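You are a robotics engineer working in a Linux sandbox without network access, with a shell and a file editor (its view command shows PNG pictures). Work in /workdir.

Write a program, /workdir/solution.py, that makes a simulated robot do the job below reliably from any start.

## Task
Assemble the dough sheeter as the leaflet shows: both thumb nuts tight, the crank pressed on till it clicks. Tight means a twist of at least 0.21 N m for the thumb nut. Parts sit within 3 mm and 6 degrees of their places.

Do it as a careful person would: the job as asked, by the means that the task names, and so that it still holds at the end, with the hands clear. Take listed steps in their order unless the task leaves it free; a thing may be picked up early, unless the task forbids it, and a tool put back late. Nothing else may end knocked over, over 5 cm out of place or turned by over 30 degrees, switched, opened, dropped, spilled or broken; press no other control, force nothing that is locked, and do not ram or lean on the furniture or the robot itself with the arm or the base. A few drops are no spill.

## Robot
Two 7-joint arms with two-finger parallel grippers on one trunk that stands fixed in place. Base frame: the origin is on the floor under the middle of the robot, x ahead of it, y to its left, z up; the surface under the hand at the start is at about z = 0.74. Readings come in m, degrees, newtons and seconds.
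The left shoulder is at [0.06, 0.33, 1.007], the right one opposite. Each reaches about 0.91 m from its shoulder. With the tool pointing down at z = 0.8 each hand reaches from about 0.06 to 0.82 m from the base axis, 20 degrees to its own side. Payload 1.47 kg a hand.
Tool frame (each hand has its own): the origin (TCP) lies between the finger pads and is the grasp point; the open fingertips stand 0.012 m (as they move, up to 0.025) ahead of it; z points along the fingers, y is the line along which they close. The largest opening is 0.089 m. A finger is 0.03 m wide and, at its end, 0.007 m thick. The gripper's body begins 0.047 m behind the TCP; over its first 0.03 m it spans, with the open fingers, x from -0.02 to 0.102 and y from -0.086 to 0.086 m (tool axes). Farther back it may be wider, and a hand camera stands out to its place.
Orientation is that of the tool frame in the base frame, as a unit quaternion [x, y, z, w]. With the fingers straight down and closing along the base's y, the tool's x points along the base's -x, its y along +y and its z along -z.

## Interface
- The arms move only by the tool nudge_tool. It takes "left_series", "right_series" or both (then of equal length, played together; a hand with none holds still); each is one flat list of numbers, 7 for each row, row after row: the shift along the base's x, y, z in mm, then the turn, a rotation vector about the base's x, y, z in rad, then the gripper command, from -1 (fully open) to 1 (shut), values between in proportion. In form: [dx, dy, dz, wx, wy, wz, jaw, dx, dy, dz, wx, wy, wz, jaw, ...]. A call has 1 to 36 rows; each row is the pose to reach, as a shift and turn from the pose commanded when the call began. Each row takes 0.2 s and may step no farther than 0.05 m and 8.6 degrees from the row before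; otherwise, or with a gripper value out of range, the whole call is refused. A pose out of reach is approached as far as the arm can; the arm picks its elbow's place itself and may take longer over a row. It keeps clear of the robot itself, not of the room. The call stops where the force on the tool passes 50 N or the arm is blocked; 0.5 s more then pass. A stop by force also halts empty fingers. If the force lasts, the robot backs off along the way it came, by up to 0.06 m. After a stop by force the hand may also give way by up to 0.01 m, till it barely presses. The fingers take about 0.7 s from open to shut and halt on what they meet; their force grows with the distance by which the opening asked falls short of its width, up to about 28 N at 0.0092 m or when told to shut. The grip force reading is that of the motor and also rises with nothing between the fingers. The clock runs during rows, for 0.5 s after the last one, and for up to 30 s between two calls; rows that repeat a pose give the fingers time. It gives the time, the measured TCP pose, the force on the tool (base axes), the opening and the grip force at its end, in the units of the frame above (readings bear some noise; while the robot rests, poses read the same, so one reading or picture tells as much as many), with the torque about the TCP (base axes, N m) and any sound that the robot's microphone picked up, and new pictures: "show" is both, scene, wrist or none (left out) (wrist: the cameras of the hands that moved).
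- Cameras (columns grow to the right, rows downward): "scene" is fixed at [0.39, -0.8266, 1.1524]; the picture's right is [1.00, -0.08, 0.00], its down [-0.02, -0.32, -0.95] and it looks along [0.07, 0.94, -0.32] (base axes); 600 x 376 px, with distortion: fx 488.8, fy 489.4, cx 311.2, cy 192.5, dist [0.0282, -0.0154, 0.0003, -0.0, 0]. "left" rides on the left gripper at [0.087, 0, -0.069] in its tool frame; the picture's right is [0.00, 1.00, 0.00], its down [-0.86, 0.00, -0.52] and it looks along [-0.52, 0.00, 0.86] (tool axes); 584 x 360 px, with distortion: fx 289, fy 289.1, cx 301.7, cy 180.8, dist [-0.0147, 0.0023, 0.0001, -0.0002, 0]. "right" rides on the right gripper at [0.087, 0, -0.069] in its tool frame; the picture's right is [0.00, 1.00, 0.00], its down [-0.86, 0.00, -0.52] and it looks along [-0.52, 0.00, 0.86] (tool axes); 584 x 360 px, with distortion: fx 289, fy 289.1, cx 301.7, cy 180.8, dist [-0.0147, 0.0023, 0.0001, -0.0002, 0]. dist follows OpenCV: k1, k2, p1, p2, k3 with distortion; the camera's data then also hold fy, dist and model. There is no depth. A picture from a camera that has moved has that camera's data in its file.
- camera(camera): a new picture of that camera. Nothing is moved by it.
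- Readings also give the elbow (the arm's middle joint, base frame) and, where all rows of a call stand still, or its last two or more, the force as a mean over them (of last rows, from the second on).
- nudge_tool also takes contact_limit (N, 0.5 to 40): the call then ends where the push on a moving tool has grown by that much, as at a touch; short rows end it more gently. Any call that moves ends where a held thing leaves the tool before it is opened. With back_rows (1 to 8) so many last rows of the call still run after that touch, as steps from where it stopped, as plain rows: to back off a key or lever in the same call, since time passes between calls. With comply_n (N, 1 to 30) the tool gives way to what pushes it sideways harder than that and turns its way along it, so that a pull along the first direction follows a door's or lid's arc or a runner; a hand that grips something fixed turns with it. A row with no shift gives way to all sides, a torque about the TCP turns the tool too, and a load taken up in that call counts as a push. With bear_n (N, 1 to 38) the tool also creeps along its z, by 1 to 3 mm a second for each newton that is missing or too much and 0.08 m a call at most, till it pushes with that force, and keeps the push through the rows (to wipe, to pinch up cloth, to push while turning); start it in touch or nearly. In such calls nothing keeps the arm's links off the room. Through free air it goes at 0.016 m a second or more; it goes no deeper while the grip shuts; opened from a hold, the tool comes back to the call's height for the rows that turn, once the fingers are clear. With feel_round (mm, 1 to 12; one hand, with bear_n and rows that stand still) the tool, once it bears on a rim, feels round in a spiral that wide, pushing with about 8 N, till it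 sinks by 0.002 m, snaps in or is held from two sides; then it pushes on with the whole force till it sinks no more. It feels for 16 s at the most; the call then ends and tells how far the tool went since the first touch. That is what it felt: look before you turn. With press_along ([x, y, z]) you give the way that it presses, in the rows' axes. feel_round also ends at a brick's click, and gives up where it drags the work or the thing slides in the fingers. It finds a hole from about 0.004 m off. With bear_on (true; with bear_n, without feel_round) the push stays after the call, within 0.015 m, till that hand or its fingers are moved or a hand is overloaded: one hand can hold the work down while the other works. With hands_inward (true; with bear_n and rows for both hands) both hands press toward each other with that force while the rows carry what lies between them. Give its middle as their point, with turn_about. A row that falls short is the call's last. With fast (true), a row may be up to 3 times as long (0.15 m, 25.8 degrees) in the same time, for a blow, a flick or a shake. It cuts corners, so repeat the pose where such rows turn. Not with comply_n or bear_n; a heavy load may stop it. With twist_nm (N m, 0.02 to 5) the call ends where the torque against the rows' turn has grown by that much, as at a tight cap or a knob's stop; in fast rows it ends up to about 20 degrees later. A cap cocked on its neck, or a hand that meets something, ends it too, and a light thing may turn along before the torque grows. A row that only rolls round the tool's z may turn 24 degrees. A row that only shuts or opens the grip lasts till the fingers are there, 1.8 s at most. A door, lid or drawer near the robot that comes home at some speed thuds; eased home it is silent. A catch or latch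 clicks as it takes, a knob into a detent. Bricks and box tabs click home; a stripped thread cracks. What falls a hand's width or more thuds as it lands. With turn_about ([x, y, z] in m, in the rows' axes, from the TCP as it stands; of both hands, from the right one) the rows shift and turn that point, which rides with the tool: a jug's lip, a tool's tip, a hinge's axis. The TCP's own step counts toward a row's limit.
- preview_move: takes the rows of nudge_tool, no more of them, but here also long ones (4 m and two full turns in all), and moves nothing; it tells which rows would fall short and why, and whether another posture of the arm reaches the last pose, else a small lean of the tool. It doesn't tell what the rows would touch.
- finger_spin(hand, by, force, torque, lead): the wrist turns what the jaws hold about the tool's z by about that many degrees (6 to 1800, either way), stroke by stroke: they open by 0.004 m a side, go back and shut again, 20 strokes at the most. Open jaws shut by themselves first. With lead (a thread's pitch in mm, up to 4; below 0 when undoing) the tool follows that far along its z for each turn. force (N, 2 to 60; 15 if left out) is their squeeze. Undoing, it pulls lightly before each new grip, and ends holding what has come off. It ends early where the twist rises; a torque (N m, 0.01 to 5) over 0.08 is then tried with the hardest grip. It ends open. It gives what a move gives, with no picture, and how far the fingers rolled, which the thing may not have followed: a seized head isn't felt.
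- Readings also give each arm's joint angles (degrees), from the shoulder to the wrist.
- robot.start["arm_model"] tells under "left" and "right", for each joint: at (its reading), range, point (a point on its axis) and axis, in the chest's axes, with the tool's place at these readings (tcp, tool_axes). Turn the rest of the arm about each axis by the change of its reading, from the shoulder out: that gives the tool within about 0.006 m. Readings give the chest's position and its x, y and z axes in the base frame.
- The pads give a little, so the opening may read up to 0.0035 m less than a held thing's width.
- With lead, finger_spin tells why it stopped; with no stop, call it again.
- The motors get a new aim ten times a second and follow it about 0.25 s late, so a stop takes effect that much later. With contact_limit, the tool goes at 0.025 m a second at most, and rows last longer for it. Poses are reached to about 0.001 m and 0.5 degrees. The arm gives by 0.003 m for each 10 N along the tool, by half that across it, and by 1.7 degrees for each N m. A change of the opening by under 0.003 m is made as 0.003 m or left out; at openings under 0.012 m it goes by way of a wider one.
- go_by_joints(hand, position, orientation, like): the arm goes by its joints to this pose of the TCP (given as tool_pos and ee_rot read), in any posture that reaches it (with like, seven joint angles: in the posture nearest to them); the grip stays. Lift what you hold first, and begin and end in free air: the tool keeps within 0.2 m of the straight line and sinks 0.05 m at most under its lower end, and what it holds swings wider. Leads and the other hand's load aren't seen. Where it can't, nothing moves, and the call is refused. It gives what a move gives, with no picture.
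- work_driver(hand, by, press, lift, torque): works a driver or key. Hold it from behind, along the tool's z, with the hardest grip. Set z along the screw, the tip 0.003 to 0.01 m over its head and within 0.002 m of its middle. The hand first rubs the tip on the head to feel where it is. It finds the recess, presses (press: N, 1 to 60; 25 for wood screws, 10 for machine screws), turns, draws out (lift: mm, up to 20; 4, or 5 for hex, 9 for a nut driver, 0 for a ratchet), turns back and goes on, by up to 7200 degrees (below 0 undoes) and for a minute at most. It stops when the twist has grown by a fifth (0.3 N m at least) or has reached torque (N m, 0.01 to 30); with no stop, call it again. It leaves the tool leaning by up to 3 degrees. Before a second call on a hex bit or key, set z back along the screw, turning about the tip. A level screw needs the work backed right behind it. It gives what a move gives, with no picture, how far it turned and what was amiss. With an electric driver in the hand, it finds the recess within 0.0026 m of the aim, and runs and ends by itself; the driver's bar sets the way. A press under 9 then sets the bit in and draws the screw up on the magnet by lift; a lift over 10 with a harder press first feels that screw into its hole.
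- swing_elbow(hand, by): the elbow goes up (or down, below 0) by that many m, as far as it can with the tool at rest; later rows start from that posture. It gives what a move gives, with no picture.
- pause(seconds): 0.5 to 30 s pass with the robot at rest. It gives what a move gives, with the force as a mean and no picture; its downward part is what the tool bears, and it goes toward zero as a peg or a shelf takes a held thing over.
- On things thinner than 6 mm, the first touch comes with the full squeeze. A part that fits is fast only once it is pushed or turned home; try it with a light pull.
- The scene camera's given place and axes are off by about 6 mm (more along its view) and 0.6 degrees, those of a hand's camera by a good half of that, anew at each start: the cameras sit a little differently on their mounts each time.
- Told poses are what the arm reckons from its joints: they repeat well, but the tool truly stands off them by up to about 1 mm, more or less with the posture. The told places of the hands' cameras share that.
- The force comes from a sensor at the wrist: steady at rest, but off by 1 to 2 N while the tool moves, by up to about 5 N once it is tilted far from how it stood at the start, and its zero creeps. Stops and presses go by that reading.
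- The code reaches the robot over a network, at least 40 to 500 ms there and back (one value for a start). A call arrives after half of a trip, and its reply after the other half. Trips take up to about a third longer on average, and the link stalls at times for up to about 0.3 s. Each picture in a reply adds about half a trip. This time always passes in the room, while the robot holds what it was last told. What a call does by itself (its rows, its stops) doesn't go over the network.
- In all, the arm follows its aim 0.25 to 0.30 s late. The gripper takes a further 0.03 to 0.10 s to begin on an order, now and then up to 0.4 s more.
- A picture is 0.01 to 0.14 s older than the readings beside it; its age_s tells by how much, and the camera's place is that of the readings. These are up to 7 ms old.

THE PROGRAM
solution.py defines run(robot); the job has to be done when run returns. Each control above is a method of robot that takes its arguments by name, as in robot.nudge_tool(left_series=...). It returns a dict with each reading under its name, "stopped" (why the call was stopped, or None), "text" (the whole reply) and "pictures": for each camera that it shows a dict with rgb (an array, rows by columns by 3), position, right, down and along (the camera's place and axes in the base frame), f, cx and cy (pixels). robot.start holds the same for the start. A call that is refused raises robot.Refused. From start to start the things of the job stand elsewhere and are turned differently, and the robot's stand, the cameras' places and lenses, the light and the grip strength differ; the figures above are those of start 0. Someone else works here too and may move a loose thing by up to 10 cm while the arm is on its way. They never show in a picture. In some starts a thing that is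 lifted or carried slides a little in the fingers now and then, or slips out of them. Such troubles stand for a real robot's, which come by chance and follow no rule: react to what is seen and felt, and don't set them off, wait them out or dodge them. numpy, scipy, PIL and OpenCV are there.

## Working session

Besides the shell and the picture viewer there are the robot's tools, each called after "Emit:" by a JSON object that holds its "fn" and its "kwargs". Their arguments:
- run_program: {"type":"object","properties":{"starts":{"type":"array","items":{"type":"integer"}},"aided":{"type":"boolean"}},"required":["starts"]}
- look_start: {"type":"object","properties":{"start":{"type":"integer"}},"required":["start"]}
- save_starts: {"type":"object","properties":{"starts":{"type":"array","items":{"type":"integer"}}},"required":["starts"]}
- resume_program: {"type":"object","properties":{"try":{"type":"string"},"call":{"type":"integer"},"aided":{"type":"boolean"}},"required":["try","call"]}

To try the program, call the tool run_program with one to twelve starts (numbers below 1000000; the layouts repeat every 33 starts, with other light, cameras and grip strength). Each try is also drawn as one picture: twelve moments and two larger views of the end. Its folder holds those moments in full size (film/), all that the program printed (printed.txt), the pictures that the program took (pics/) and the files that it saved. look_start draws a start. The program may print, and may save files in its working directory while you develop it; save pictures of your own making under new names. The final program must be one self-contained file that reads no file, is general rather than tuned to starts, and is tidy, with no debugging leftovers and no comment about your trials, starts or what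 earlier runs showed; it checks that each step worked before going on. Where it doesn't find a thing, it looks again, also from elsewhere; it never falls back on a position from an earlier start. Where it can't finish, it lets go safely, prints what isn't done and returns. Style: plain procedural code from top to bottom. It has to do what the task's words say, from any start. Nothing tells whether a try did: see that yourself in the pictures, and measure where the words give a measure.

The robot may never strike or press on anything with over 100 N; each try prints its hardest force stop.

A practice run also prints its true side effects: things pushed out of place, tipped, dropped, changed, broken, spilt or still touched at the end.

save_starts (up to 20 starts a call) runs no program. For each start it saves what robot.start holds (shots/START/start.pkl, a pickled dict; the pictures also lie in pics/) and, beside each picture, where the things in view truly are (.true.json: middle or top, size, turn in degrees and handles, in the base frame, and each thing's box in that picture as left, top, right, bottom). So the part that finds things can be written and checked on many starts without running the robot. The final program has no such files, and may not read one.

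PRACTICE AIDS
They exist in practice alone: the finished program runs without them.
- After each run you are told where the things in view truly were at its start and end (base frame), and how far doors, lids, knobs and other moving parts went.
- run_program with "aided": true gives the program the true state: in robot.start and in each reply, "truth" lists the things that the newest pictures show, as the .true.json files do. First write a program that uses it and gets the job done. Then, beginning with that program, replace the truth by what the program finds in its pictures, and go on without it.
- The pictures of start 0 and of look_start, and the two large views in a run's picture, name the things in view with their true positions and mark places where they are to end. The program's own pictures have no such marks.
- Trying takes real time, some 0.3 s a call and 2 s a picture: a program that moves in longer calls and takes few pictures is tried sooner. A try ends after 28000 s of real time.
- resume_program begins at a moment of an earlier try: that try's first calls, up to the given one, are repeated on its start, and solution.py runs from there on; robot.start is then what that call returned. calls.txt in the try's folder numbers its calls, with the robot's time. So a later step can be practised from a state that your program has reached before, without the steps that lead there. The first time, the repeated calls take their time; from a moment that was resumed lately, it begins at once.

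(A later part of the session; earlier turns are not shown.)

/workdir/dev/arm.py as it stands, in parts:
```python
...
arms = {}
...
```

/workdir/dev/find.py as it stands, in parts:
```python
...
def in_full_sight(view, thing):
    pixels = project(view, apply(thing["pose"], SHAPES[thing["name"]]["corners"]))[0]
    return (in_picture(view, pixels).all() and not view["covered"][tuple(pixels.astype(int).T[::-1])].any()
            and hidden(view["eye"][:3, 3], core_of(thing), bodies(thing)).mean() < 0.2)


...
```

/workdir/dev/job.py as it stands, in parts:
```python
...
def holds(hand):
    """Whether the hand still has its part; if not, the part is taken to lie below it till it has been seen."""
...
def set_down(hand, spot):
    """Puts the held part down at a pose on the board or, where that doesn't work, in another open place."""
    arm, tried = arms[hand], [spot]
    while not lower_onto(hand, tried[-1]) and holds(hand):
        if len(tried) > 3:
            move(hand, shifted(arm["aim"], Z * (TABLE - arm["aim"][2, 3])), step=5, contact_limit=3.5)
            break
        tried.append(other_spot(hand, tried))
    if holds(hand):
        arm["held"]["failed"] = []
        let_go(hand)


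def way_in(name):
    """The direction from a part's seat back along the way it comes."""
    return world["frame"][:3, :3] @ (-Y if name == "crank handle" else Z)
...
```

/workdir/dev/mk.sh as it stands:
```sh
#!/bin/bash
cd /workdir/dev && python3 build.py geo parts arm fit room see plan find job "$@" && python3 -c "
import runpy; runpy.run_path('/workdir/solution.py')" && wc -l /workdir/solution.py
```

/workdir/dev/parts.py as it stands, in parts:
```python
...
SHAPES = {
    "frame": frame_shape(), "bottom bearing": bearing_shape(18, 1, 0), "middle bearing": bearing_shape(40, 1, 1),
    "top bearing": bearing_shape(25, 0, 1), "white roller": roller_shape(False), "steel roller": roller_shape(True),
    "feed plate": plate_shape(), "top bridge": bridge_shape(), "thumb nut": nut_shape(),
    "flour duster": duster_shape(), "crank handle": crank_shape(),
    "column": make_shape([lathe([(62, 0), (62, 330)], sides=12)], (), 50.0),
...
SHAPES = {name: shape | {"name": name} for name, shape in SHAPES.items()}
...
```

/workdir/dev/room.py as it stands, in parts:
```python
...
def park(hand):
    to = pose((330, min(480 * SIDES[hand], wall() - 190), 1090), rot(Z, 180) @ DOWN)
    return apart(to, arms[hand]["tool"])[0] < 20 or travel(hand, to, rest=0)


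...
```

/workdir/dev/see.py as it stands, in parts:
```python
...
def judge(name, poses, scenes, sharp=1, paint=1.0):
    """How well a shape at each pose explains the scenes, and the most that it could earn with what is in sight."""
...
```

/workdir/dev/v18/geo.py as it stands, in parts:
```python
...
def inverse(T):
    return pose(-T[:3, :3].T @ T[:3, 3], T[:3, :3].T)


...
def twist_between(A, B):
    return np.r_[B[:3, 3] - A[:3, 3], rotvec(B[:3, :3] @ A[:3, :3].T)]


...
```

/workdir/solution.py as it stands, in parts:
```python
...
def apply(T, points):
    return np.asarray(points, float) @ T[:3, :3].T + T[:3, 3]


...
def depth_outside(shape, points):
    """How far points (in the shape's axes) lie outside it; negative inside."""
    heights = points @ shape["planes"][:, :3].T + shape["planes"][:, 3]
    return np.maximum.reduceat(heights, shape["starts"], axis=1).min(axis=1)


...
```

```bash
cd /workdir; dev/mk.sh dbg; cat dev/dbg.py; cat dev/arm.py
```

```text
2158 /workdir/solution.py
import pickle, time, traceback
RECORDS=[]; POSTURES=[]; T0=time.time(); NOW=[0,0]; DEPTH=[0]; LAST=['']; TRUTH=[]
np.set_printoptions(suppress=True,linewidth=200)
def fmt(x):
    if isinstance(x,np.ndarray):
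        if x.shape==(4,4):
            T=inverse(world['frame'])@x if 'frame' in world and x[2,3]>500 else x
            return f"<{' '.join(f'{v:.1f}' for v in T[:3,3])}|{' '.join(f'{v:.0f}' for v in np.degrees(rotvec(T[:3,:3])))}>"
        return '['+' '.join(f'{v:.1f}' for v in x.ravel()[:8])+']'
    if isinstance(x,(float,np.floating)): return f'{x:.2f}'
    if isinstance(x,dict):
        if 'image' in x: return f"view{x.get('call')}"
        if 'grip' in x: return f"({x['hand']} c{x['cost']:.1f} {fmt(x['grip'])} tool{fmt(x['pose']@x['grip']['pose'])} spot={fmt(x['spot'])})"
        if 'width' in x: return f"grip(w{x['width']:.0f} c{x['cost']:.1f} tip{fmt(apply(x['pose'],Z*fingertip(x['width'])))} z{fmt(x['pose'][:3,2])})"
        if 'name' in x: return f"{x['name']}{fmt(x['pose'])}s{x.get('share',0):.2f}"
        return '{}'
    if isinstance(x,(list,tuple)): return '('+', '.join(fmt(v) for v in x)+')'
    return str(x)
def log(*a):
    with open('log.txt','a') as f: print(f'{NOW[1]:4d} {NOW[0]:4.0f}'+' '*DEPTH[0],*[fmt(x) for x in a],file=f)
def tw(A,B): t=twist_between(A,B); return np.r_[t[:3],np.degrees(t[3:])]
def brief(r):
    return ' | '.join(l[:170].replace('the force on the tool changed by as much as was asked','TOUCH') for l in r['text'].split('\n')[1:] if not l.startswith(('left','right','chest','head pan'))).replace('; the commanded pose now lies on the row\'s line, as far along as the tool got','').replace('; the commanded pose is now the measured one','')
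LIMIT=[2600,1e9]
class Abort(Exception): pass
class Logged:
    def __init__(s,robot): s.r=robot; s.start=robot.start; s.Refused=robot.Refused
    def __getattr__(s,k):
        f=getattr(s.r,k)
        def g(**a):
            NOW[1]+=1
            if NOW[0]>LIMIT[0] or NOW[0]>LIMIT[1]: raise Abort()
            try: r=f(**a)
            except s.Refused as e: log('REFUSED',k,str(e)[:200]); raise
            NOW[0]=r.get('t',NOW[0]); LAST[0]=r['text']
            if r.get('truth'): TRUTH[:]=r['truth']
            if 'left_elbow' in r:
                POSTURES.append((NOW[1],k,*[np.array(r[h+q]) for h in HANDS for q in ('_joint angles','_elbow')]))
                if 'frame' in world and wall()-1000*r['left_elbow'][1]<ELBOW_BULK+8: log('ELBOW',wall()-1000*r['left_elbow'][1])
            if r.get('stopped') or 'leant' in r['text'] or 'heard' in r['text'] or k=='finger_spin' or 'feel_round' in a:
                hs=[h for h in HANDS if h+'_series' in a or a.get('hand')==h]
                b=brief(r); b='TOUCH' if b.endswith('TOUCH') and 'heard' not in b else b
                log('>>',k if k!='nudge_tool' else '',b,*[x for h in hs for x in (h,'at',1000*np.array(r[h+'_tool_pos'])-world.get('frame',np.eye(4))[:3,3],'F',np.array(r[h+'_force']),'w',1000*r[h+'_grip_width'])])
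            return r
        return g
def meta(v): return {k:v[k] for k in ('K','eye','tool','opening','hand','call')}
def truth_gap(name,T):
    c=apply(T,middle_of(name)); ts=[t for t in TRUTH if t['name']==name]
    if not ts or name=='frame': return ''
    t=min(ts,key=lambda t:np.linalg.norm(1000*np.array(t['centre'])-c))
    return f"err{fmt(c-1000*np.array(t['centre']))}t{t['tilt']}"
def trace(name,pre=False,when=None):
    f=globals()[name]
    def g(*a,**k):
        if pre: log(name+':',*a); DEPTH[0]+=1
        try: r=f(*a,**k)
        finally: DEPTH[0]-=pre
        if pre: log('='+name,r)
        elif when is None or when(r): log(name,*a,'->',r)
        return r
    globals()[name]=g
def instrument():
    G=globals(); old={k:G[k] for k in ('look','refind','search','set_jaws','run')}
    def look(h): v=old['look'](h); v['call']=NOW[1]; return v
    def refind(name,T,scenes,*a):
        r=old['refind'](name,T,scenes,*a); log('refind',name,[s['call'] for s in scenes],tw(T,r[0]),r[1],truth_gap(name,r[0]))
        RECORDS.append(dict(kind='refind',truth=list(TRUTH),name=name,start=T,pose=r[0],share=r[1],args=a,views=[meta(s) for s in scenes],known=[(b[0]['name'],b[1]) for b in scenes[0]['known']],frame=world.get('frame'))); return r
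    def search(name,seed,scenes,thorough=False):
        r=old['search'](name,seed,scenes,thorough)
        if thorough: log('search',r,r['flat'],truth_gap(name,r['pose']))
        if scenes: RECORDS.append(dict(kind='search',truth=list(TRUTH),name=name,seed=seed,pose=r['pose'],share=r['share'],thorough=thorough,views=[meta(s) for s in scenes],known=[(b[0]['name'],b[1]) for b in scenes[0]['known']],frame=world.get('frame')))
        return r
    def set_jaws(h,w): r=old['set_jaws'](h,w); log('jaws',h,w,'->',arms[h]['opening'],'F',arms[h]['force']); return r
    def run(robot):
        try: old['run'](Logged(robot))
        except Abort: log('ABORT'); print('aborted')
        except BaseException: log(traceback.format_exc()); raise
        finally:
            log('END real',time.time()-T0,'cpu',time.process_time())
            pickle.dump(dict(records=RECORDS,postures=POSTURES,things=things,world={k:v for k,v in world.items() if k!='robot'},model=robot.start['arm_model']),open('records.pkl','wb'))
    G.update(look=look,refind=refind,search=search,set_jaws=set_jaws,run=run)
    for n in 'survey install inspect hunt pick_up set_down put_in release make_fast feel_round tighten move_aside push_crank_home press_crank'.split(): trace(n,True)
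    for n in 'plan line_up choose_goal see_in_seat straighten lose by_joints other_spot'.split(): trace(n)
    fs=G['falls_short']
    def falls_short(h,p):
        r=fs(h,p)
        if r: log('falls_short',h,arms[h]['joints'],p[-1],LAST[0][:260].replace('\n',' | '))
        return r
    G['falls_short']=falls_short
    trace('travel',when=lambda r:not r); trace('look_at',when=lambda r:r is None)
    fi=G['install']
    def install(n,s): LIMIT[1]=NOW[0]+(650 if n=='thumb nut' else 420); r=fi(n,s); LIMIT[1]=1e9; return r
    G['install']=install
    f=G['find']
    def find(views,names,*a):
        r=f(views,names,*a)
        if names: log('find',names if len(names)<5 else len(names),'->',r if len(r)<5 else len(r))
        return r
    G['find']=find
instrument()
from parts import *

# ----------------------------------------------------------------------------------------------------------------
# The arms: readings, kinematics and moves
# ----------------------------------------------------------------------------------------------------------------

HANDS, SIDES = ("left", "right"), {"left": 1, "right": -1}
arms = {}
world = {}


def note(reply):
    for hand, arm in arms.items():
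        arm["tool"] = pose(1000 * np.array(reply[hand + "_tool_pos"]),
                           Rotation.from_quat(reply[hand + "_ee_rot"]).as_matrix())
        arm["opening"] = 1000 * reply[hand + "_grip_width"]
        arm["force"] = np.array(reply[hand + "_force"])
        arm["elbow"] = 1000 * np.array(reply[hand + "_elbow"])
        arm["joints"] = np.array(reply[hand + "_joint angles"])
    return reply


def set_up_arms(robot):
    world["robot"] = robot
    chest = pose(1000 * np.array(robot.start["chest position"]), np.array(robot.start["chest axes"]).T)
    for hand in HANDS:
        model = robot.start["arm_model"][hand]
        tool_axes = Rotation.from_matrix(np.array(model["tool_axes"]).T).as_matrix()
        arms[hand] = {"at": np.array(model["at"]), "range": np.array(model["range"]),
                      "points": apply(chest, 1000 * np.array(model["point"])),
                      "axes": unit(model["axis"]) @ chest[:3, :3].T,
                      "tool at": chest @ pose(1000 * np.array(model["tcp"]), tool_axes),
                      "mount": np.eye(4), "held": None}
    note(robot.start)
    for arm in arms.values():
        arm["aim"], arm["asked"] = arm["tool"], arm["opening"]


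def forward(arm, joints):
    """Tool turns and places, and the joints' axes and points, for rows of joint angles."""
    turn, place = np.tile(np.eye(3), (len(joints), 1, 1)), np.zeros((len(joints), 3))
    axes, points = [], []
    for angle, axis, point in zip(np.radians(joints - arm["at"]).T, arm["axes"], arm["points"]):
        axes.append(turn @ axis)
        points.append(turn @ point + place)
        cross = np.cross(np.eye(3), axis)
        turn = turn @ (np.eye(3) + np.sin(angle)[:, None, None] * cross
                       + (1 - np.cos(angle))[:, None, None] * (cross @ cross))
        place = points[-1] - turn @ point
    return (turn @ arm["tool at"][:3, :3], turn @ arm["tool at"][:3, 3] + place,
            np.stack(axes, axis=1), np.stack(points, axis=1))


def postures(hand, tools):
    """Elbow-up joint angles for tool poses, and their ease: about the degrees left to the nearest limit."""
    arm, tools = arms[hand], np.asarray(tools).reshape(-1, 4, 4)
    wrist = tools[:, :3, 3] - 245 * tools[:, :3, 2] - arm["points"][0]
    joints = np.tile([0.0, 0, 0, 100, 0, 75, 0], (len(tools), 1))
    joints[:, 0] = np.degrees(np.arctan2(wrist[:, 1], wrist[:, 0])) * arm["axes"][0, 2]
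    turn, _, axes, _ = forward(arm, joints)
    joints[:, 6] = np.degrees(np.arctan2((np.cross(turn[:, :, 1], tools[:, :3, 1]) * axes[:, 6]).sum(axis=1),
                                         (turn[:, :, 1] * tools[:, :3, 1]).sum(axis=1)))
    for _ in range(22):
        turn, place, axes, points = forward(arm, joints)
        miss = np.c_[(tools[:, :3, 3] - place) / 300, rotvec(tools[:, :3, :3] @ turn.transpose(0, 2, 1))]
        jacobian = np.concatenate([np.cross(axes, place[:, None] - points) / 300, axes], axis=2)
        jacobian[:, 2] = 0
        step = jacobian @ np.linalg.solve(jacobian.transpose(0, 2, 1) @ jacobian + 0.002 * np.eye(6), miss[..., None])
        joints += np.degrees(step[..., 0] / np.maximum(1, abs(step).max(axis=1) / 0.4))
    joints[:, 6] = (joints[:, 6] + 180) % 360 - 180
    low, high = arm["range"].T.copy()
    low[3], high[3], low[4], high[4], low[5], high[5] = 28, 176, -100, 100, 2, 165
    ease = np.minimum(joints - low, high - joints).min(axis=1)
    return joints, np.where(np.linalg.norm(miss, axis=1) < 0.005, ease, -90)


def line(start, end, step=35.0, turn_step=8.0):
    """Poses in even steps from start (left out) to end."""
    distance, angle = apart(start, end)
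    count = int(max(1, np.ceil(distance / step), np.ceil(angle / turn_step)))
    return [twisted(start, twist_between(start, end) * k / count) for k in range(1, count + 1)]


def rows_for(hand, path):
    arm = arms[hand]
    jaw = float(np.clip(1 - 2 * arm["asked"] / OPEN, -1, 1))
    return [float(value) for T in path for value in (*twist_between(arm["aim"], T), jaw)]


def play(hand, path, **options):
    """Sends the hand along a list of poses; returns the last reply, which tells of any stop."""
    arm, first = arms[hand], 0
    while first < len(path):
        part, start = path[first:first + 36], arm["aim"]
        swept = np.cumsum([apart(a, b)[1] for a, b in zip([start] + part, part)])
        part = part[:np.count_nonzero(swept < 170)]
        reply = note(world["robot"].nudge_tool(**{hand + "_series": rows_for(hand, part)}, **options))
        arm["aim"], first = part[-1], first + len(part)
        if "on the row's line" in reply["text"]:
            way = unit(part[-1][:3, 3] - start[:3, 3])
            arm["aim"] = shifted(part[-1], way * (way @ (arm["tool"][:3, 3] - part[-1][:3, 3])))
        elif reply["stopped"]:
            arm["aim"] = arm["tool"]
        if reply["stopped"]:
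            break
    return reply


def move(hand, to, step=35.0, rest=0, **options):
    return play(hand, line(arms[hand]["aim"], to, step) + [to] * rest, **options)


def set_jaws(hand, opening):
    arms[hand]["asked"] = opening
    return play(hand, [arms[hand]["aim"]] * 2)


def heading(hand, T, last_joint):
    """The direction in which the camera stands off the TCP, in degrees, counting whole turns as the wrist does."""
    arm = arms[hand]
    outward = T[:3, 3] - 245 * T[:3, 2] - arm["points"][0]
    side = swing(T[:3, 2], -Z) @ T[:3, 0]
    rough = np.degrees(np.arctan2(outward[1], outward[0])) - last_joint * arm["axes"][6] @ arm["tool at"][:3, 2]
    return rough + (np.degrees(np.arctan2(side[1], side[0])) - rough + 180) % 360 - 180


def route(hand, start, end, step=30.0):
    """Poses from start to end along which the wrist rolls the way round that its last joint allows."""
    lean, end_lean = (rotvec(swing(-Z, T[:3, 2])) for T in (start, end))
    level = swing(start[:3, 2], -Z) @ start[:3, :3]
    roll = heading(hand, end, postures(hand, end)[0][0, 6]) - heading(hand, start, arms[hand]["joints"][6])
    shift, turn = end[:3, 3] - start[:3, 3], abs(roll) + np.degrees(np.linalg.norm(end_lean - lean))
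    count = int(max(1, np.ceil(np.linalg.norm(shift) / step), np.ceil(turn / 8)))
    return [pose(start[:3, 3] + share * shift,
                 Rotation.from_rotvec(lean + share * (end_lean - lean)).as_matrix() @ rot(Z, share * roll) @ level)
            for share in np.linspace(0, 1, count + 1)]


def look(hand):
    arm = arms[hand]
    view = make_view(world["robot"].camera(camera=hand)["pictures"][hand])
    told = arm["tool"] @ CAMERA
    view.update(hand=hand, told=told, eye=told @ arm["mount"], tool=arm["tool"], opening=arm["opening"])
    view["covered"] = finger_mask(view)
    return view


def finger_mask(view):
    mask = np.zeros(view["image"].shape[:2], np.uint8)
    for piece in finger_pieces(view["opening"]):
        pixels = np.clip(project(view, apply(view["tool"], piece))[0], -3000, 3000)
        cv2.fillConvexPoly(mask, cv2.convexHull(pixels.round().astype(np.int32)), 1)
    return cv2.dilate(mask, np.ones((7, 7))) > 0
```

```bash
cd /workdir; cat dev/room.py
```

```text
from fit import *

# ----------------------------------------------------------------------------------------------------------------
# The room: what stands where, how high it is, and the way over it
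# ----------------------------------------------------------------------------------------------------------------

TABLE, MAP_CORNER, MAP_SIZE = 740.0, np.array([-100, -850]), np.array([1400, 1700])
WALL_Y, ELBOW_BULK = 620.0, 145.0
things = []


def board_level():
    return world["frame"][2, 3] if "frame" in world else TABLE + BOARD_THICK


def wall():
    """The y of the wall at the table's left end."""
    return world["frame"][1, 3] + WALL_Y if "frame" in world else 550


def pose_of(thing):
    return world["frame"] @ thing["seat"] if thing["state"] == "mounted" else thing["pose"]


def bodies(*left_out):
    """Shapes and poses of all that is known to stand in the room."""
    known = [(SHAPES["column"], pose((*arm["points"][0, :2], TABLE))) for arm in arms.values()]
    known += [(SHAPES[name], world[key]) for name, key in (("board", "frame"), ("frame", "frame"),
                                                          ("leaflet", "leaflet")) if key in world]
    return known + [(SHAPES[thing["name"]], pose_of(thing)) for thing in things
                    if thing["state"] != "held" and not any(thing is other for other in left_out)]


def relief(known):
    """Maps of the heights in the room, one cell for each mm, with all things made wider by so many mm."""
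    heights = np.full(MAP_SIZE, board_level() - BOARD_THICK, np.float32)
    for shape, T in known:
        for piece, planes in zip(shape["pieces"], np.split(shape["planes"], shape["starts"][1:])):
            corners = apply(T, piece)[:, :2] - MAP_CORNER
            low, high = (np.clip(v, 0, MAP_SIZE).astype(int) for v in (corners.min(axis=0), corners.max(axis=0) + 2))
            x, y = (np.arange(low[k], high[k]) + MAP_CORNER[k] - T[k, 3] for k in (0, 1))
            normals = planes[:, :3] @ T[:3, :3].T
            upward = np.where(abs(normals[:, 2]) < 1e-5, 1e-5, normals[:, 2])
            z = T[2, 3] - (planes[:, 3] + x[:, None, None] * normals[:, 0] + y[:, None] * normals[:, 1]) / upward
            top, bottom = z[..., upward > 0].min(axis=2), z[..., upward < 0].max(axis=2)
            cells = heights[low[0]:high[0], low[1]:high[1]]
            cells[:] = np.where(bottom <= top, np.maximum(cells, top), cells)
    maps = {0: heights}
    for width, before in ((1, 0), (3, 1), (6, 3)):
        maps[width] = cv2.dilate(maps[before], cv2.getStructuringElement(cv2.MORPH_ELLIPSE,
                                                                        (2 * (width - before) + 1,) * 2))
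    maps[18] = cv2.dilate(maps[6], np.ones((23, 23)))
    return maps


def height_at(heights, points):
    i, j = (np.clip(points[..., k] - (MAP_CORNER[k] - 0.5), 0, MAP_SIZE[k] - 1).astype(np.int32) for k in (0, 1))
    return heights.ravel()[i * MAP_SIZE[1] + j]


def headroom(heights, poses, points):
    """For each pose: the least height of the points, which ride with it, over the map."""
    poses, least = np.asarray(poses, np.float32).reshape(-1, 4, 4), [np.zeros(0)]
    for first in range(0, len(poses), 100):
        placed = apply_each(poses[first:first + 100], points.astype(np.float32))
        least.append((placed[..., 2] - height_at(heights, placed)).min(axis=1))
    return np.concatenate(least)


@functools.cache
def hand_cloud(openings):
    """Points on the hand as its fingers go between two openings: a few corners, the fingers, and the body."""
    corners = np.vstack([*finger_pieces(openings[0])[0::4], *finger_pieces(openings[1])[3::4], *BODY_PIECES[:3]])
    return corners, np.vstack([finger_points(opening) for opening in openings]), BODY_POINTS


def lifts_needed(maps, tools, openings, most):
    """How far the hand must be raised from each pose to clear the room by a small, a fair and a wide margin."""
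    corners, fingers, body = hand_cloud(tuple(round(opening) for opening in openings))
    lifts, free = np.full((len(tools), 3), np.inf), np.flatnonzero(headroom(maps[1], tools, corners) > 1.2 - most)
    for k, (finger_gap, body_gap) in enumerate(((1, 3), (3, 6), (6, 18))):
        need = np.maximum(1.2 - headroom(maps[finger_gap], tools[free], fingers),
                          min(body_gap, 8) - headroom(maps[body_gap], tools[free], body))
        free, need = free[need <= most], need[need <= most]
        lifts[free, k] = np.maximum(need, 0)
    return lifts


def reach(hand, tools):
    """Joint angles and ease for tool poses; no ease where the arm comes near the wall, the frame or the other arm."""
    tools = np.asarray(tools).reshape(-1, 4, 4)
    outline, (joints, ease) = apply_each(tools, HAND_OUTLINE), postures(hand, tools)
    _, _, axes, points = forward(arms[hand], joints)
    to_elbow = axes[:, 4] * ((points[:, 3] - points[:, 4]) * axes[:, 4]).sum(axis=1, keepdims=True)
    forearm = points[:, 4, None] + np.linspace(0, 1, 5)[:, None] * to_elbow[:, None]
    other, frame = arms[HANDS[hand == "left"]]["points"][0], world["frame"][:3, 3]
    clear = (outline[..., 1].max(axis=1) < wall() - 30) & ((outline[..., 1] * SIDES[hand]).min(axis=1) > -330)
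    clear &= np.maximum(forearm[:, 0, 1] + 125, points[:, 3, 1] + ELBOW_BULK + 15) < wall()
    clear &= np.linalg.norm(np.maximum(abs(forearm - frame) - (60, 100, 150), 0), axis=2).min(axis=1) > 95
    for near, least in ((outline, 92), (forearm, 170)):
        ease = np.minimum(ease, 0.6 * (np.linalg.norm((near - other)[..., :2], axis=2).min(axis=1) - least))
    return joints, np.where(clear, ease, -90)


def safe_heights():
    """The map for moves in free air, which leaves room for loose things wherever they may have been put."""
    return np.maximum(relief(bodies())[18], board_level() + 55)


def hand_points(hand):
    arm = arms[hand]
    points = [finger_points(round(arm["opening"])), finger_points(round(max(arm["asked"], arm["opening"]))),
              BODY_POINTS, WRIST_POINTS]
    if arm["held"]:
        points.append(apply(arm["in hand"], SHAPES[arm["held"]["name"]]["edges"][:, 0]))
    return np.vstack(points)


def eased(values, slope):
    """The least values that are no lower than these and change by no more than the slope from one to the next."""
    index = np.arange(len(values))
    return (values - slope * abs(index[:, None] - index)).max(axis=1)


def way_over(hand, to):
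    """Poses that lead up, over all that is in the way, and down to a pose."""
    start = arms[hand]["aim"]
    across = np.array(route(hand, start, to))
    across[1:-1, 1, 3] -= eased(apply_each(across, HAND_OUTLINE)[..., 1].max(axis=1) - (wall() - 30), 12)[1:-1].clip(0)
    z = across[:, 2, 3] + np.maximum(0, 12 - headroom(safe_heights(), across, hand_points(hand)))
    z = np.max([z, np.r_[z[1:], z[-1]], np.r_[z[0], z[:-1]]], axis=0)
    z = np.minimum(np.maximum.accumulate(z), np.maximum.accumulate(z[::-1])[::-1])
    across[:, 2, 3] = eased(z, 30)
    rise = line(start, across[0]) * bool(across[0, 2, 3] > start[2, 3] + 1)
    fall = line(across[-1], to) * bool(across[-1, 2, 3] > to[2, 3] + 1)
    return rise, list(across), fall


def falls_short(hand, path):
    path = [path[k] for k in np.unique(np.linspace(0, len(path) - 1, 30).astype(int))]
    swept = np.cumsum([apart(a, b)[1] for a, b in zip([arms[hand]["aim"]] + path, path)])
    rows = rows_for(hand, path[:np.count_nonzero(swept < 170)])
    return "fall short" in world["robot"].preview_move(**{hand + "_series": rows})["text"]


def by_joints(hand, to):
    """Takes the hand to a pose in the elbow-up posture; near the wall, the elbow leans away from it."""
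    arm, like = arms[hand], postures(hand, to)[0][0]
    if wall() - arm["points"][0, 1] < 330:
        like[[0, 2]] += (-22, 22)
    try:
        note(world["robot"].go_by_joints(hand=hand, position=list(to[:3, 3] / 1000), like=list(like),
                                         orientation=list(Rotation.from_matrix(to[:3, :3]).as_quat())))
        arm["aim"] = arm["tool"]
    except world["robot"].Refused:
        raise_elbow(hand)


def straighten(hand):
    """Brings the arm back to its elbow-up posture, with the hand upright and high above where it is."""
    arm = arms[hand]
    outward = arm["tool"][:2, 3] - arm["points"][0, :2]
    place = arm["points"][0, :2] + unit(outward) * np.clip(np.linalg.norm(outward), 300, 480)
    place[1] = min(place[1], wall() - 280)
    high = shifted(arm["aim"], Z * max(0, 1080 - arm["aim"][2, 3]))
    glide(hand, line(arm["aim"], high) + line(high, shifted(high, Y * min(0, wall() - 280 - high[1, 3]))))
    by_joints(hand, pose((*place, 1100), rot(Z, np.degrees(np.arctan2(outward[1], outward[0])) + 180) @ DOWN))


def raise_elbow(hand):
    """Swings the elbow back over the line from shoulder to wrist, where it has drifted to one side."""
    arm = arms[hand]
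    outward = arm["tool"][:3, 3] - 245 * arm["tool"][:3, 2] - arm["points"][0]
    if abs(unit(np.cross(outward, Z)) @ (arm["elbow"] - arm["points"][0])) > 70:
        try:
            note(world["robot"].swing_elbow(hand=hand, by=0.15))
        except world["robot"].Refused:
            pass


def glide(hand, path):
    """Plays a path through free air in stretches so short that the elbow can't drift against the wall."""
    arm, reply = arms[hand], {"stopped": None}
    while path and not reply["stopped"]:
        if wall() - arm["elbow"][1] < ELBOW_BULK + 25:
            here = arm["aim"]
            move(hand, shifted(here, 50 * Z))
            by_joints(hand, arm["aim"])
            move(hand, here)
        room = wall() - arm["elbow"][1] - ELBOW_BULK
        if room < -10:
            return {"stopped": "the elbow is at the wall"}
        count = max(2, int(room / 10))
        reply, path = play(hand, path[:count]), path[count:]
    return reply


def travel(hand, to, rest=1):
    """Takes the hand, and what it holds, through free air to a pose. Tells whether it got there."""
    arm = arms[hand]
    raise_elbow(hand)
    for attempt in range(2):
        rise, across, fall = way_over(hand, to)
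        joints, ease = postures(hand, arm["aim"])
        contorted = ease[0] > 0 and abs(joints[0] - arm["joints"])[[1, 3, 5]].max() > 45
        if attempt == 0 and (contorted or falls_short(hand, rise + across + fall)):
            straighten(hand)
            continue
        reply = glide(hand, rise + across + [across[-1]] * (1 if fall else rest))
        if fall and not reply["stopped"] and apart(arm["aim"], arm["tool"])[0] < 8:
            reply = play(hand, fall + [to] * rest, contact_limit=8)
        distance, angle = apart(to, arm["tool"])
        arm["aim"] = twisted(arm["aim"], twist_between(arm["aim"], arm["tool"]) * (1 if distance > 3 else 0.25))
        if reply["stopped"]:
            return False
        if distance < 3 and angle < 1.5:
            return True
        if distance < 8 and angle < 4:
            return not move(hand, to, rest=1)["stopped"]
    return False


def park(hand):
    to = pose((330, min(480 * SIDES[hand], wall() - 190), 1090), rot(Z, 180) @ DOWN)
    return apart(to, arms[hand]["tool"])[0] < 20 or travel(hand, to, rest=0)


def take_turn(hand):
    """Gets the other hand out of this one's way."""
    park(HANDS[hand == "left"])
    world["turn"] = hand


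def core_of(thing):
    """Some points inside a thing, by which to tell whether it is in sight."""
    corners = SHAPES[thing["name"]]["corners"]
    return apply(pose_of(thing), 0.6 * corners[::1 + len(corners) // 24] + 0.4 * middle_of(thing["name"]))


def look_at(hand, target, distance, pitch, earlier=(), thing=None):
    """A picture of a point, from where the hand gets to easily and at an angle to the earlier views; or None."""
    arm = arms[hand]
    choices = np.array([(turn, pitch + tip, distance + extra) for turn in range(0, 360, 15)
                        for tip in (-30, -15, 0, 15) for extra in (0, 40, 90)])
    tools = np.array([looking_at(target, *choice) for choice in choices])
    joints, ease = reach(hand, tools)
    eyes = (tools @ CAMERA)[:, :3, 3]
    cost = (abs(joints[:, 6] - arm["joints"][6]) / 150 + abs(choices[:, 1] - pitch) / 20
            + (choices[:, 2] - distance) / 40 + np.maximum(0, 30 - ease) / 15)
    for view in earlier:
        angle = np.degrees(np.arccos(np.clip(unit(eyes - target) @ unit(view["eye"][:3, 3] - target), -1, 1)))
        cost += np.maximum(0, 48 - angle) / 6
    usable = np.flatnonzero(ease > 10)
    points = np.vstack([finger_points(89), BODY_POINTS, WRIST_POINTS])
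    usable = usable[headroom(safe_heights(), tools[usable], points) > 12]
    if thing:
        core, known = core_of(thing), bodies(thing)
        cost[usable] += [8 * hidden(eyes[k], core, known).mean() for k in usable]
    arm["asked"] = arm["asked"] if arm["held"] else OPEN
    for k in usable[np.argsort(cost[usable])][:3]:
        if travel(hand, tools[k], rest=2):
            return look(hand)
    return None
```

```bash
cd /workdir; cat dev/find.py; awk 'length>120{print FILENAME": "FNR}' dev/{geo,parts,arm,fit,room,see,plan,find,job}.py
```

```text
from plan import *

# ----------------------------------------------------------------------------------------------------------------
# Looking round
# ----------------------------------------------------------------------------------------------------------------

KIT = ["white roller", "steel roller", "top bridge", "crank handle", "flour duster"] + 2 * [
    "bottom bearing", "middle bearing", "top bearing", "feed plate", "thumb nut"]
# Points to look at on a hand's own side of the frame (x, y), for a first look round and for a wider one.
ROUNDS = ([(60, 200), (60, 400), (-110, 380), (-110, 170)],
          [(-150, 20), (160, 60), (170, 300), (60, 520), (-140, 520), (-30, 280), (0, 60)])


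def centre_of(thing):
    return apply(pose_of(thing), middle_of(thing["name"]))


def loose(name=None):
    return [thing for thing in things if thing["state"] == "loose" and name in (None, thing["name"])]


def missing():
    names = list(KIT)
    for thing in things:
        names.remove(thing["name"])
    return names


def nearer_hand(point):
    return min(HANDS, key=lambda hand: np.linalg.norm(point - arms[hand]["points"][0]))


def best_find(name, views, middle, reach, heights):
    scenes = [scene(view, [body for body in bodies() if body[0]["name"] != name]) for view in views]
    finds = [search(name, seed, showing(scenes, seed)) for seed in seeds(name, scenes, middle, reach, heights)[:3]]
    return max((found for found in finds if found["share"] > 0.33), key=lambda found: found["merit"], default=None)


def find_leaflet(views):
    found = best_find("leaflet", views, apply(world["frame"], (330, 0, 0)), (150, 350), (40, 100))
    if found:
        world["leaflet"] = found["pose"]


def find_frame():
    """Looks at the table from high up, from further places if need be, till the frame shows."""
    views = []
    for x, y, pitch in ((430, 230, 15), (400, 200, 35), (330, 260, 0)):
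        for hand in HANDS[::-1]:
            target = np.array((x, y * SIDES[hand], 1230)) + 500 * rot(Y, pitch) @ -Z * (-1, 1, 1)
            if travel(hand, looking_at(target, 180, -pitch, 500), rest=2):
                views.append(look(hand))
        found = best_find("frame", views, (550, 0), (350, 450), (30,)) if views else None
        if found:
            world["frame"] = found["pose"] @ pose(turn=rot(Z, 180 * (found["pose"][0, 0] < 0)))
            find_leaflet(views)
            return True
    return False


def circle_frame(hand, distance, pitches):
    take_turn(hand)
    views = []
    for pitch in pitches:
        views += filter(None, [look_at(hand, apply(world["frame"], 50 * Z), distance, pitch, views)])
    return views


def calibration_views(hand):
    """Looks at the frame from three sides, and learns from that how the hand's camera sits."""
    for attempt in range(3):
        arms[hand]["mount"] = np.eye(4)
        views = circle_frame(hand, 260 + 25 * attempt, (10, 40, 40))
        sightings = [refind("frame", world["frame"], [scene(view, [])], (10, 10, 8, 0.5, 0.5, 2), (5, 5, 5, 2, 2, 2))[0]
                     for view in views]
        if len(views) > 1:
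            frame, slip = calibrate(hand, views, sightings)
            if slip < 0.8:
                return views, frame
    return views, world["frame"]


def look_round(hand, spots, pitch=15):
    take_turn(hand)
    return list(filter(None, (look_at(hand, apply(world["frame"], (x, y * SIDES[hand], 0)), 330, pitch)
                              for x, y in spots)))


def survey():
    """Finds the frame, the leaflet and the parts."""
    if not find_frame():
        return False
    views, frames = [], []
    for hand in HANDS[::-1]:
        near, world["frame"] = calibration_views(hand)
        views, frames = views + near + look_round(hand, ROUNDS[0]), frames + [world["frame"]]
    world["frame"] = twisted(frames[0], twist_between(*frames) / 2)
    find_leaflet(views)
    find(views, missing(), apply(world["frame"], (-10, 0, 0)), (230, 520))
    return True


def in_full_sight(view, thing):
    pixels = project(view, apply(thing["pose"], SHAPES[thing["name"]]["corners"]))[0]
    return (in_picture(view, pixels).all() and not view["covered"][tuple(pixels.astype(int).T[::-1])].any()
            and hidden(view["eye"][:3, 3], core_of(thing), bodies(thing)).mean() < 0.2)


def drop_stale(views, *left_out):
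    """Forgets the loose things that the views show to be gone from their places."""
    scenes = [scene(view, bodies(*loose())) for view in views]
    for thing in loose():
        verdicts = [judge(thing["name"], thing["pose"][None], [seen], 0) for seen in scenes if in_full_sight(seen, thing)]
        shares = [earned[0] / possible[0] for earned, possible in verdicts if possible[0] > 60]
        if shares and max(shares) < 0.03 and not any(thing is other for other in left_out):
            lose(thing)


def lose(thing):
    things[:] = [other for other in things if other is not thing]
    world["last seen", thing["name"]] = centre_of(thing)


def hunt(name):
    """Looks for a part that isn't where it was last known to be: near there first, then all over the table."""
    last = world.pop(("last seen", name), None)
    if last is not None:
        hand, views = nearer_hand(last), []
        take_turn(hand)
        for _ in range(2):
            views += filter(None, [look_at(hand, np.r_[last[:2], board_level()], 330, 25, views)])
        drop_stale(views)
        find(views, missing(), last, (240, 240))
    for spots, pitch in ((ROUNDS[0], 15), (None, 45), (ROUNDS[1], 15), (ROUNDS[0] + ROUNDS[1], 40)):
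        for hand in sorted(HANDS, key=lambda hand: hand != world["turn"]):
            if name in missing() and spots:
                views = look_round(hand, spots, pitch)
                drop_stale(views)
                find(views, missing(), apply(world["frame"], (20, 290 * SIDES[hand], 0)), (260, 370))
            elif name in missing():
                views = circle_frame(hand, 280, (15, pitch, pitch))
                find(views, missing(), world["frame"][:3, 3], (130, 150), (12, 35, 60, 85, 110, 135))
    return name not in missing()


def inspect(thing):
    """Takes a close look at a loose thing, and tells whether it was there."""
    name, centre, views = thing["name"], centre_of(thing), []
    hand, distance = nearer_hand(centre), 190 if SHAPES[name]["radius"] < 50 else 250
    seed = apply(thing["pose"], SHAPES[name]["pieces"][-1].mean(axis=0)) if name == "crank handle" else centre
    take_turn(hand)
    for count in (2, 1):
        for _ in range(count):
            views += filter(None, [look_at(hand, centre, distance, 30, views, thing)])
        if not views:
            return True
        scenes = [scene(view, bodies(thing)) for view in views]
        found = search(name, seed, scenes, True)
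        T, share = refind(name, thing["pose"], scenes, (3, 3, 3, 5, 5, 5), (2, 2, 2, 4, 4, 4))
        if judge(name, T[None], scenes)[0][0] > 1.1 * found["merit"]:
            found.update(pose=T, share=share)
        if found["share"] > 0.38:
            break
    there = found["share"] > 0.3
    if there:
        thing.update(found)
    else:
        lose(thing)
    drop_stale(views, thing)
    find(views, missing(), centre, (160, 160))
    return there


def frame_in(view):
    """The frame's pose as a view shows it, or else the bridge on it. Where the board has slid, that is noted."""
    arm, narrow = arms[view["hand"]], (1.2, 1.2, 1, 0.15, 0.15, 0.3)
    held = [(SHAPES[arm["held"]["name"]], view["tool"] @ arm["in hand"])] if arm["held"] else []
    bridges = [thing for thing in things if thing["name"] == "top bridge" and thing["state"] == "mounted"]
    for name, seat, enough in [("frame", np.eye(4), 250)] + [("top bridge", thing["seat"], 90) for thing in bridges]:
        known = held + [body for body in bodies() if body[0]["name"] != name]
        if len(seen_edges(view, SHAPES[name], world["frame"] @ seat, known)) >= enough:
            T, share = refind(name, world["frame"] @ seat, [scene(view, known)], (6, 10, 0, 0, 0, 1.2), narrow)
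            if share > 0.33:
                slide = twist_between(world["frame"], T @ inverse(seat)) * (1, 1, 0, 0, 0, 1)
                world["frame"] = twisted(world["frame"], slide * np.clip(np.linalg.norm(slide[:2]) / 2.5, 0.15, 1))
                return T @ inverse(seat)
    known = held + [body for body in bodies() if body[0]["name"] != "frame"]
    return fit(SHAPES["frame"], world["frame"], [view], (3, 2, 1.5, 1.5), spread(narrow[:3], narrow[3:]), known)[0]


def see_in_hand(view):
    """Corrects where the held part sits between the fingers; tells whether it showed."""
    arm = arms[view["hand"]]
    T, share = refind(arm["held"]["name"], view["tool"] @ arm["in hand"], [scene(view, bodies(), 0.7)],
                      (6, 0, 8, 0, 13, 0), (1.2, 0.5, 1.5, 0.7, 3, 0.7), view["tool"][:3, :3])
    if share > 0.24:
        arm["in hand"] = inverse(view["tool"]) @ T
    return share > 0.24


def see_in_seat(hand, thing, seat):
    """Where a part that was let go at a seat now is, in the frame's axes; None if it doesn't show there."""
    name, views, seen, before = thing["name"], [], None, thing["pose"]
    wide = {"crank handle": (2, 6, 2, 2, 40, 2)}.get(name, (3, 3, 14, 6, 6, 5))
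    narrow = {"crank handle": (0.7, 2, 0.7, 1, 10, 1)}.get(name, (1, 1, 2, 1.5, 1.5, 1.5))
    take_turn(hand)
    for _ in range(3):
        thing["pose"] = world["frame"] @ seat
        view = look_at(hand, centre_of(thing), 180 if SHAPES[name]["radius"] < 50 else 240, 45, views, thing)
        if view:
            shown = frame_in(view)
            view["eye"] = world["frame"] @ inverse(shown) @ view["eye"]
            views.append(view)
            scenes = [scene(view, bodies(thing), 0.7) for view in views]
            T, share = refind(name, world["frame"] @ seat, scenes, wide, narrow)
            seen = inverse(world["frame"]) @ T if share > 0.26 else None
            if share > 0.36 and sits(name, seen, seat):
                break
    thing["pose"] = before if seen is None else world["frame"] @ seen
    return seen


def sits(name, T, seat):
    """Whether a part at pose T (frame's axes) is in a seat; a nut may be anywhere on its stud's thread."""
    if T is None:
        return False
    off = T[:3, 3] - seat[:3, 3]
    if name == "thumb nut":
        off[2] = T[2, 3] - np.clip(T[2, 3], NUT_DOWN, NUT_ON_STUD + 1)
    axes = [Y] if name == "crank handle" else [ROUND[name]] if name in ROUND else [X, Z]
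    return np.linalg.norm(off) < 2.6 and all((T[:3, :3] @ axis) @ axis > np.cos(np.radians(5)) for axis in axes)
dev/fit.py: 40
dev/fit.py: 64
dev/see.py: 250
dev/see.py: 255
dev/see.py: 283
dev/plan.py: 62
dev/find.py: 113
```

```bash
cd /workdir/dev; sed -n '38,42p;62,66p' fit.py; echo ---; sed -n '248,257p;281,285p' see.py; echo ---; sed -n '60,64p' plan.py
```

```text
    shape, count, start = SHAPES["frame"], len(views), sightings[0]
    mount, frame = np.zeros(6), pose(start[:3, 3], swing(start[:3, 2], Z) @ start[:3, :3])
    slips = np.array([twist_between(view["told"], frame @ inverse(T) @ view["eye"]) for view, T in zip(views, sightings)])
    beliefs = [spread((3, 3, 6), 0.5), spread(20, (0.1, 0.1, 5))] + [spread(0.4, 0.08)] * count
    start = frame

def looking_at(target, turn, pitch, distance):
    """The tool pose whose camera looks at a point: turned about z from straight ahead, pitched up from straight down."""
    axes = rot(Z, turn) @ rot(Y, 31.2 - pitch) @ DOWN
    return pose(target - axes @ (CAMERA[:3, 3] + distance * CAMERA[:3, 2]), axes)
---
    earned, possible = judge(name, poses, scenes)
    k = (earned * np.where(flat, 1.04, 1)).argmax()
    return {"name": name, "pose": poses[k], "flat": flat[k], "merit": earned[k], "share": earned[k] / (possible[k] + 30)}


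def seeds(name, scenes, middle, reach, heights):
    """Points in a square at which the scenes agree that there is a patch in the shape's colour, the clearest first."""
    size = {"crank handle": 16, "frame": 130, "leaflet": 130}.get(name, min(np.ptp(SHAPES[name]["corners"], axis=0)[:2]))
    colours = PAINT[name][-1:] if name == "crank handle" else set(PAINT[name])
    x, y = (np.arange(middle[k] - reach[k], middle[k] + reach[k], 4.0) for k in (0, 1))

def overlap(a, b):
    return max((depth_outside(SHAPES[p["name"]], apply(inverse(p["pose"]) @ q["pose"], SHAPES[q["name"]]["edges"][:, 0]))
                < 2).mean() for p, q in ((a, b), (b, a)))

---
        for k in good:
            points = apply(tools[k], hand)
            points = points[((points > shape["corners"].min(axis=0)) & (points < shape["corners"].max(axis=0))).all(axis=1)]
            if not len(points) or depth_outside(shape, points).min() > 0:
                found.append((tools[k], width, cost[k], number == 0))
```

```bash
cd /workdir/dev; python3 - <<'E'
def sub(f,a,b):
    s=open(f).read(); assert s.count(a)==1,(f,a,s.count(a)); open(f,'w').write(s.replace(a,b))
sub('fit.py','''    slips = np.array([twist_between(view["told"], frame @ inverse(T) @ view["eye"]) for view, T in zip(views, sightings)])''',
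'''    slips = np.array([twist_between(view["told"], frame @ inverse(T) @ view["eye"])
                      for view, T in zip(views, sightings)])''')
sub('see.py','"""The tool pose whose camera looks at a point: turned about z from straight ahead, pitched up from straight down."""','"""The tool pose whose camera looks at a point: turned about z from ahead, pitched up from straight down."""')
sub('see.py','''    return {"name": name, "pose": poses[k], "flat": flat[k], "merit": earned[k], "share": earned[k] / (possible[k] + 30)}''',
'''    return {"name": name, "pose": poses[k], "flat": flat[k], "merit": earned[k],
            "share": earned[k] / (possible[k] + 30)}''')
sub('see.py','''    size = {"crank handle": 16, "frame": 130, "leaflet": 130}.get(name, min(np.ptp(SHAPES[name]["corners"], axis=0)[:2]))''',
'''    narrowest = min(np.ptp(SHAPES[name]["corners"], axis=0)[:2])
    size = {"crank handle": 16, "frame": 130, "leaflet": 130}.get(name, narrowest)''')
sub('plan.py','''            points = points[((points > shape["corners"].min(axis=0)) & (points < shape["corners"].max(axis=0))).all(axis=1)]''',
'''            boxed = (points > shape["corners"].min(axis=0)) & (points < shape["corners"].max(axis=0))
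            points = points[boxed.all(axis=1)]''')
sub('find.py','''        verdicts = [judge(thing["name"], thing["pose"][None], [seen], 0) for seen in scenes if in_full_sight(seen, thing)]''',
'''        verdicts = [judge(thing["name"], thing["pose"][None], [seen], 0)
                    for seen in scenes if in_full_sight(seen, thing)]''')
sub('job.py','''        if holds(hand):
            set_down(hand, arms[hand]["held"]["pose"])
        park(hand)
''','''        try:
            if holds(hand):
                set_down(hand, arms[hand]["held"]["pose"])
            park(hand)
        except robot.Refused as refusal:
            print("The", hand, "hand could not draw back:", refusal)
''')
E
sed -n '58,67p' fit.py; sed -n '1,36p' fit.py | head -5;  awk 'length>120{print FILENAME": "FNR": "$0}' {geo,parts,arm,fit,room,see,plan,find,job}.py
```

```text
    arms[hand]["mount"] = twisted(np.eye(4), mount)
    for view in views:
        view["eye"] = view["told"] @ arms[hand]["mount"]
    return frame, abs(slips * (1, 1, 1, 250, 250, 250)).max()


def looking_at(target, turn, pitch, distance):
    """The tool pose whose camera looks at a point: turned about z from straight ahead, pitched up from straight down."""
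    axes = rot(Z, turn) @ rot(Y, 31.2 - pitch) @ DOWN
    return pose(target - axes @ (CAMERA[:3, 3] + distance * CAMERA[:3, 2]), axes)
from arm import *

# ----------------------------------------------------------------------------------------------------------------
# Fitting poses to pictures
# ----------------------------------------------------------------------------------------------------------------
fit.py: 65:     """The tool pose whose camera looks at a point: turned about z from straight ahead, pitched up from straight down."""
see.py: 250:     return {"name": name, "pose": poses[k], "flat": flat[k], "merit": earned[k], "share": earned[k] / (possible[k] + 30)}
see.py: 255:     size = {"crank handle": 16, "frame": 130, "leaflet": 130}.get(name, min(np.ptp(SHAPES[name]["corners"], axis=0)[:2]))
see.py: 283:     return max((depth_outside(SHAPES[p["name"]], apply(inverse(p["pose"]) @ q["pose"], SHAPES[q["name"]]["edges"][:, 0]))
plan.py: 62:             points = points[((points > shape["corners"].min(axis=0)) & (points < shape["corners"].max(axis=0))).all(axis=1)]
find.py: 113:         verdicts = [judge(thing["name"], thing["pose"][None], [seen], 0) for seen in scenes if in_full_sight(seen, thing)]Traceback (most recent call last):
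  File "<stdin>", line 6, in <module>
  File "<stdin>", line 2, in sub
AssertionError: ('see.py', '"""The tool pose whose camera looks at a point: turned about z from straight ahead, pitched up from straight down."""', 0)
```

```bash
cd /workdir/dev; python3 - <<'E'
def sub(f,a,b):
    s=open(f).read(); assert s.count(a)==1,(f,a,s.count(a)); open(f,'w').write(s.replace(a,b))
sub('fit.py','"""The tool pose whose camera looks at a point: turned about z from straight ahead, pitched up from straight down."""','"""The tool pose whose camera looks at a point: turned about z from ahead, pitched up from straight down."""')
sub('see.py','''    return {"name": name, "pose": poses[k], "flat": flat[k], "merit": earned[k], "share": earned[k] / (possible[k] + 30)}''',
'''    return {"name": name, "pose": poses[k], "flat": flat[k], "merit": earned[k],
            "share": earned[k] / (possible[k] + 30)}''')
sub('see.py','''    size = {"crank handle": 16, "frame": 130, "leaflet": 130}.get(name, min(np.ptp(SHAPES[name]["corners"], axis=0)[:2]))''',
'''    narrowest = min(np.ptp(SHAPES[name]["corners"], axis=0)[:2])
    size = {"crank handle": 16, "frame": 130, "leaflet": 130}.get(name, narrowest)''')
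sub('see.py','''    return max((depth_outside(SHAPES[p["name"]], apply(inverse(p["pose"]) @ q["pose"], SHAPES[q["name"]]["edges"][:, 0]))
                < 2).mean() for p, q in ((a, b), (b, a)))''',
'''    shares = []
    for outer, inner in ((a, b), (b, a)):
        points = apply(inverse(outer["pose"]) @ inner["pose"], SHAPES[inner["name"]]["edges"][:, 0])
        shares.append((depth_outside(SHAPES[outer["name"]], points) < 2).mean())
    return max(shares)''')
sub('plan.py','''            points = points[((points > shape["corners"].min(axis=0)) & (points < shape["corners"].max(axis=0))).all(axis=1)]''',
'''            boxed = (points > shape["corners"].min(axis=0)) & (points < shape["corners"].max(axis=0))
            points = points[boxed.all(axis=1)]''')
sub('find.py','''        verdicts = [judge(thing["name"], thing["pose"][None], [seen], 0) for seen in scenes if in_full_sight(seen, thing)]''',
'''        verdicts = [judge(thing["name"], thing["pose"][None], [seen], 0)
                    for seen in scenes if in_full_sight(seen, thing)]''')
sub('job.py','''        if holds(hand):
            set_down(hand, arms[hand]["held"]["pose"])
        park(hand)
''','''        try:
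            if holds(hand):
                set_down(hand, arms[hand]["held"]["pose"])
            park(hand)
        except robot.Refused as refusal:
            print("The", hand, "hand could not draw back:", refusal)
''')
E
awk 'length>120{print FILENAME": "FNR": "$0}' {geo,parts,arm,fit,room,see,plan,find,job}.py; ./mk.sh dbg; python3 -m pyflakes ../solution.py 2>&1 | head
```

```text
2169 /workdir/solution.py
python3.13: No module named pyflakes
```

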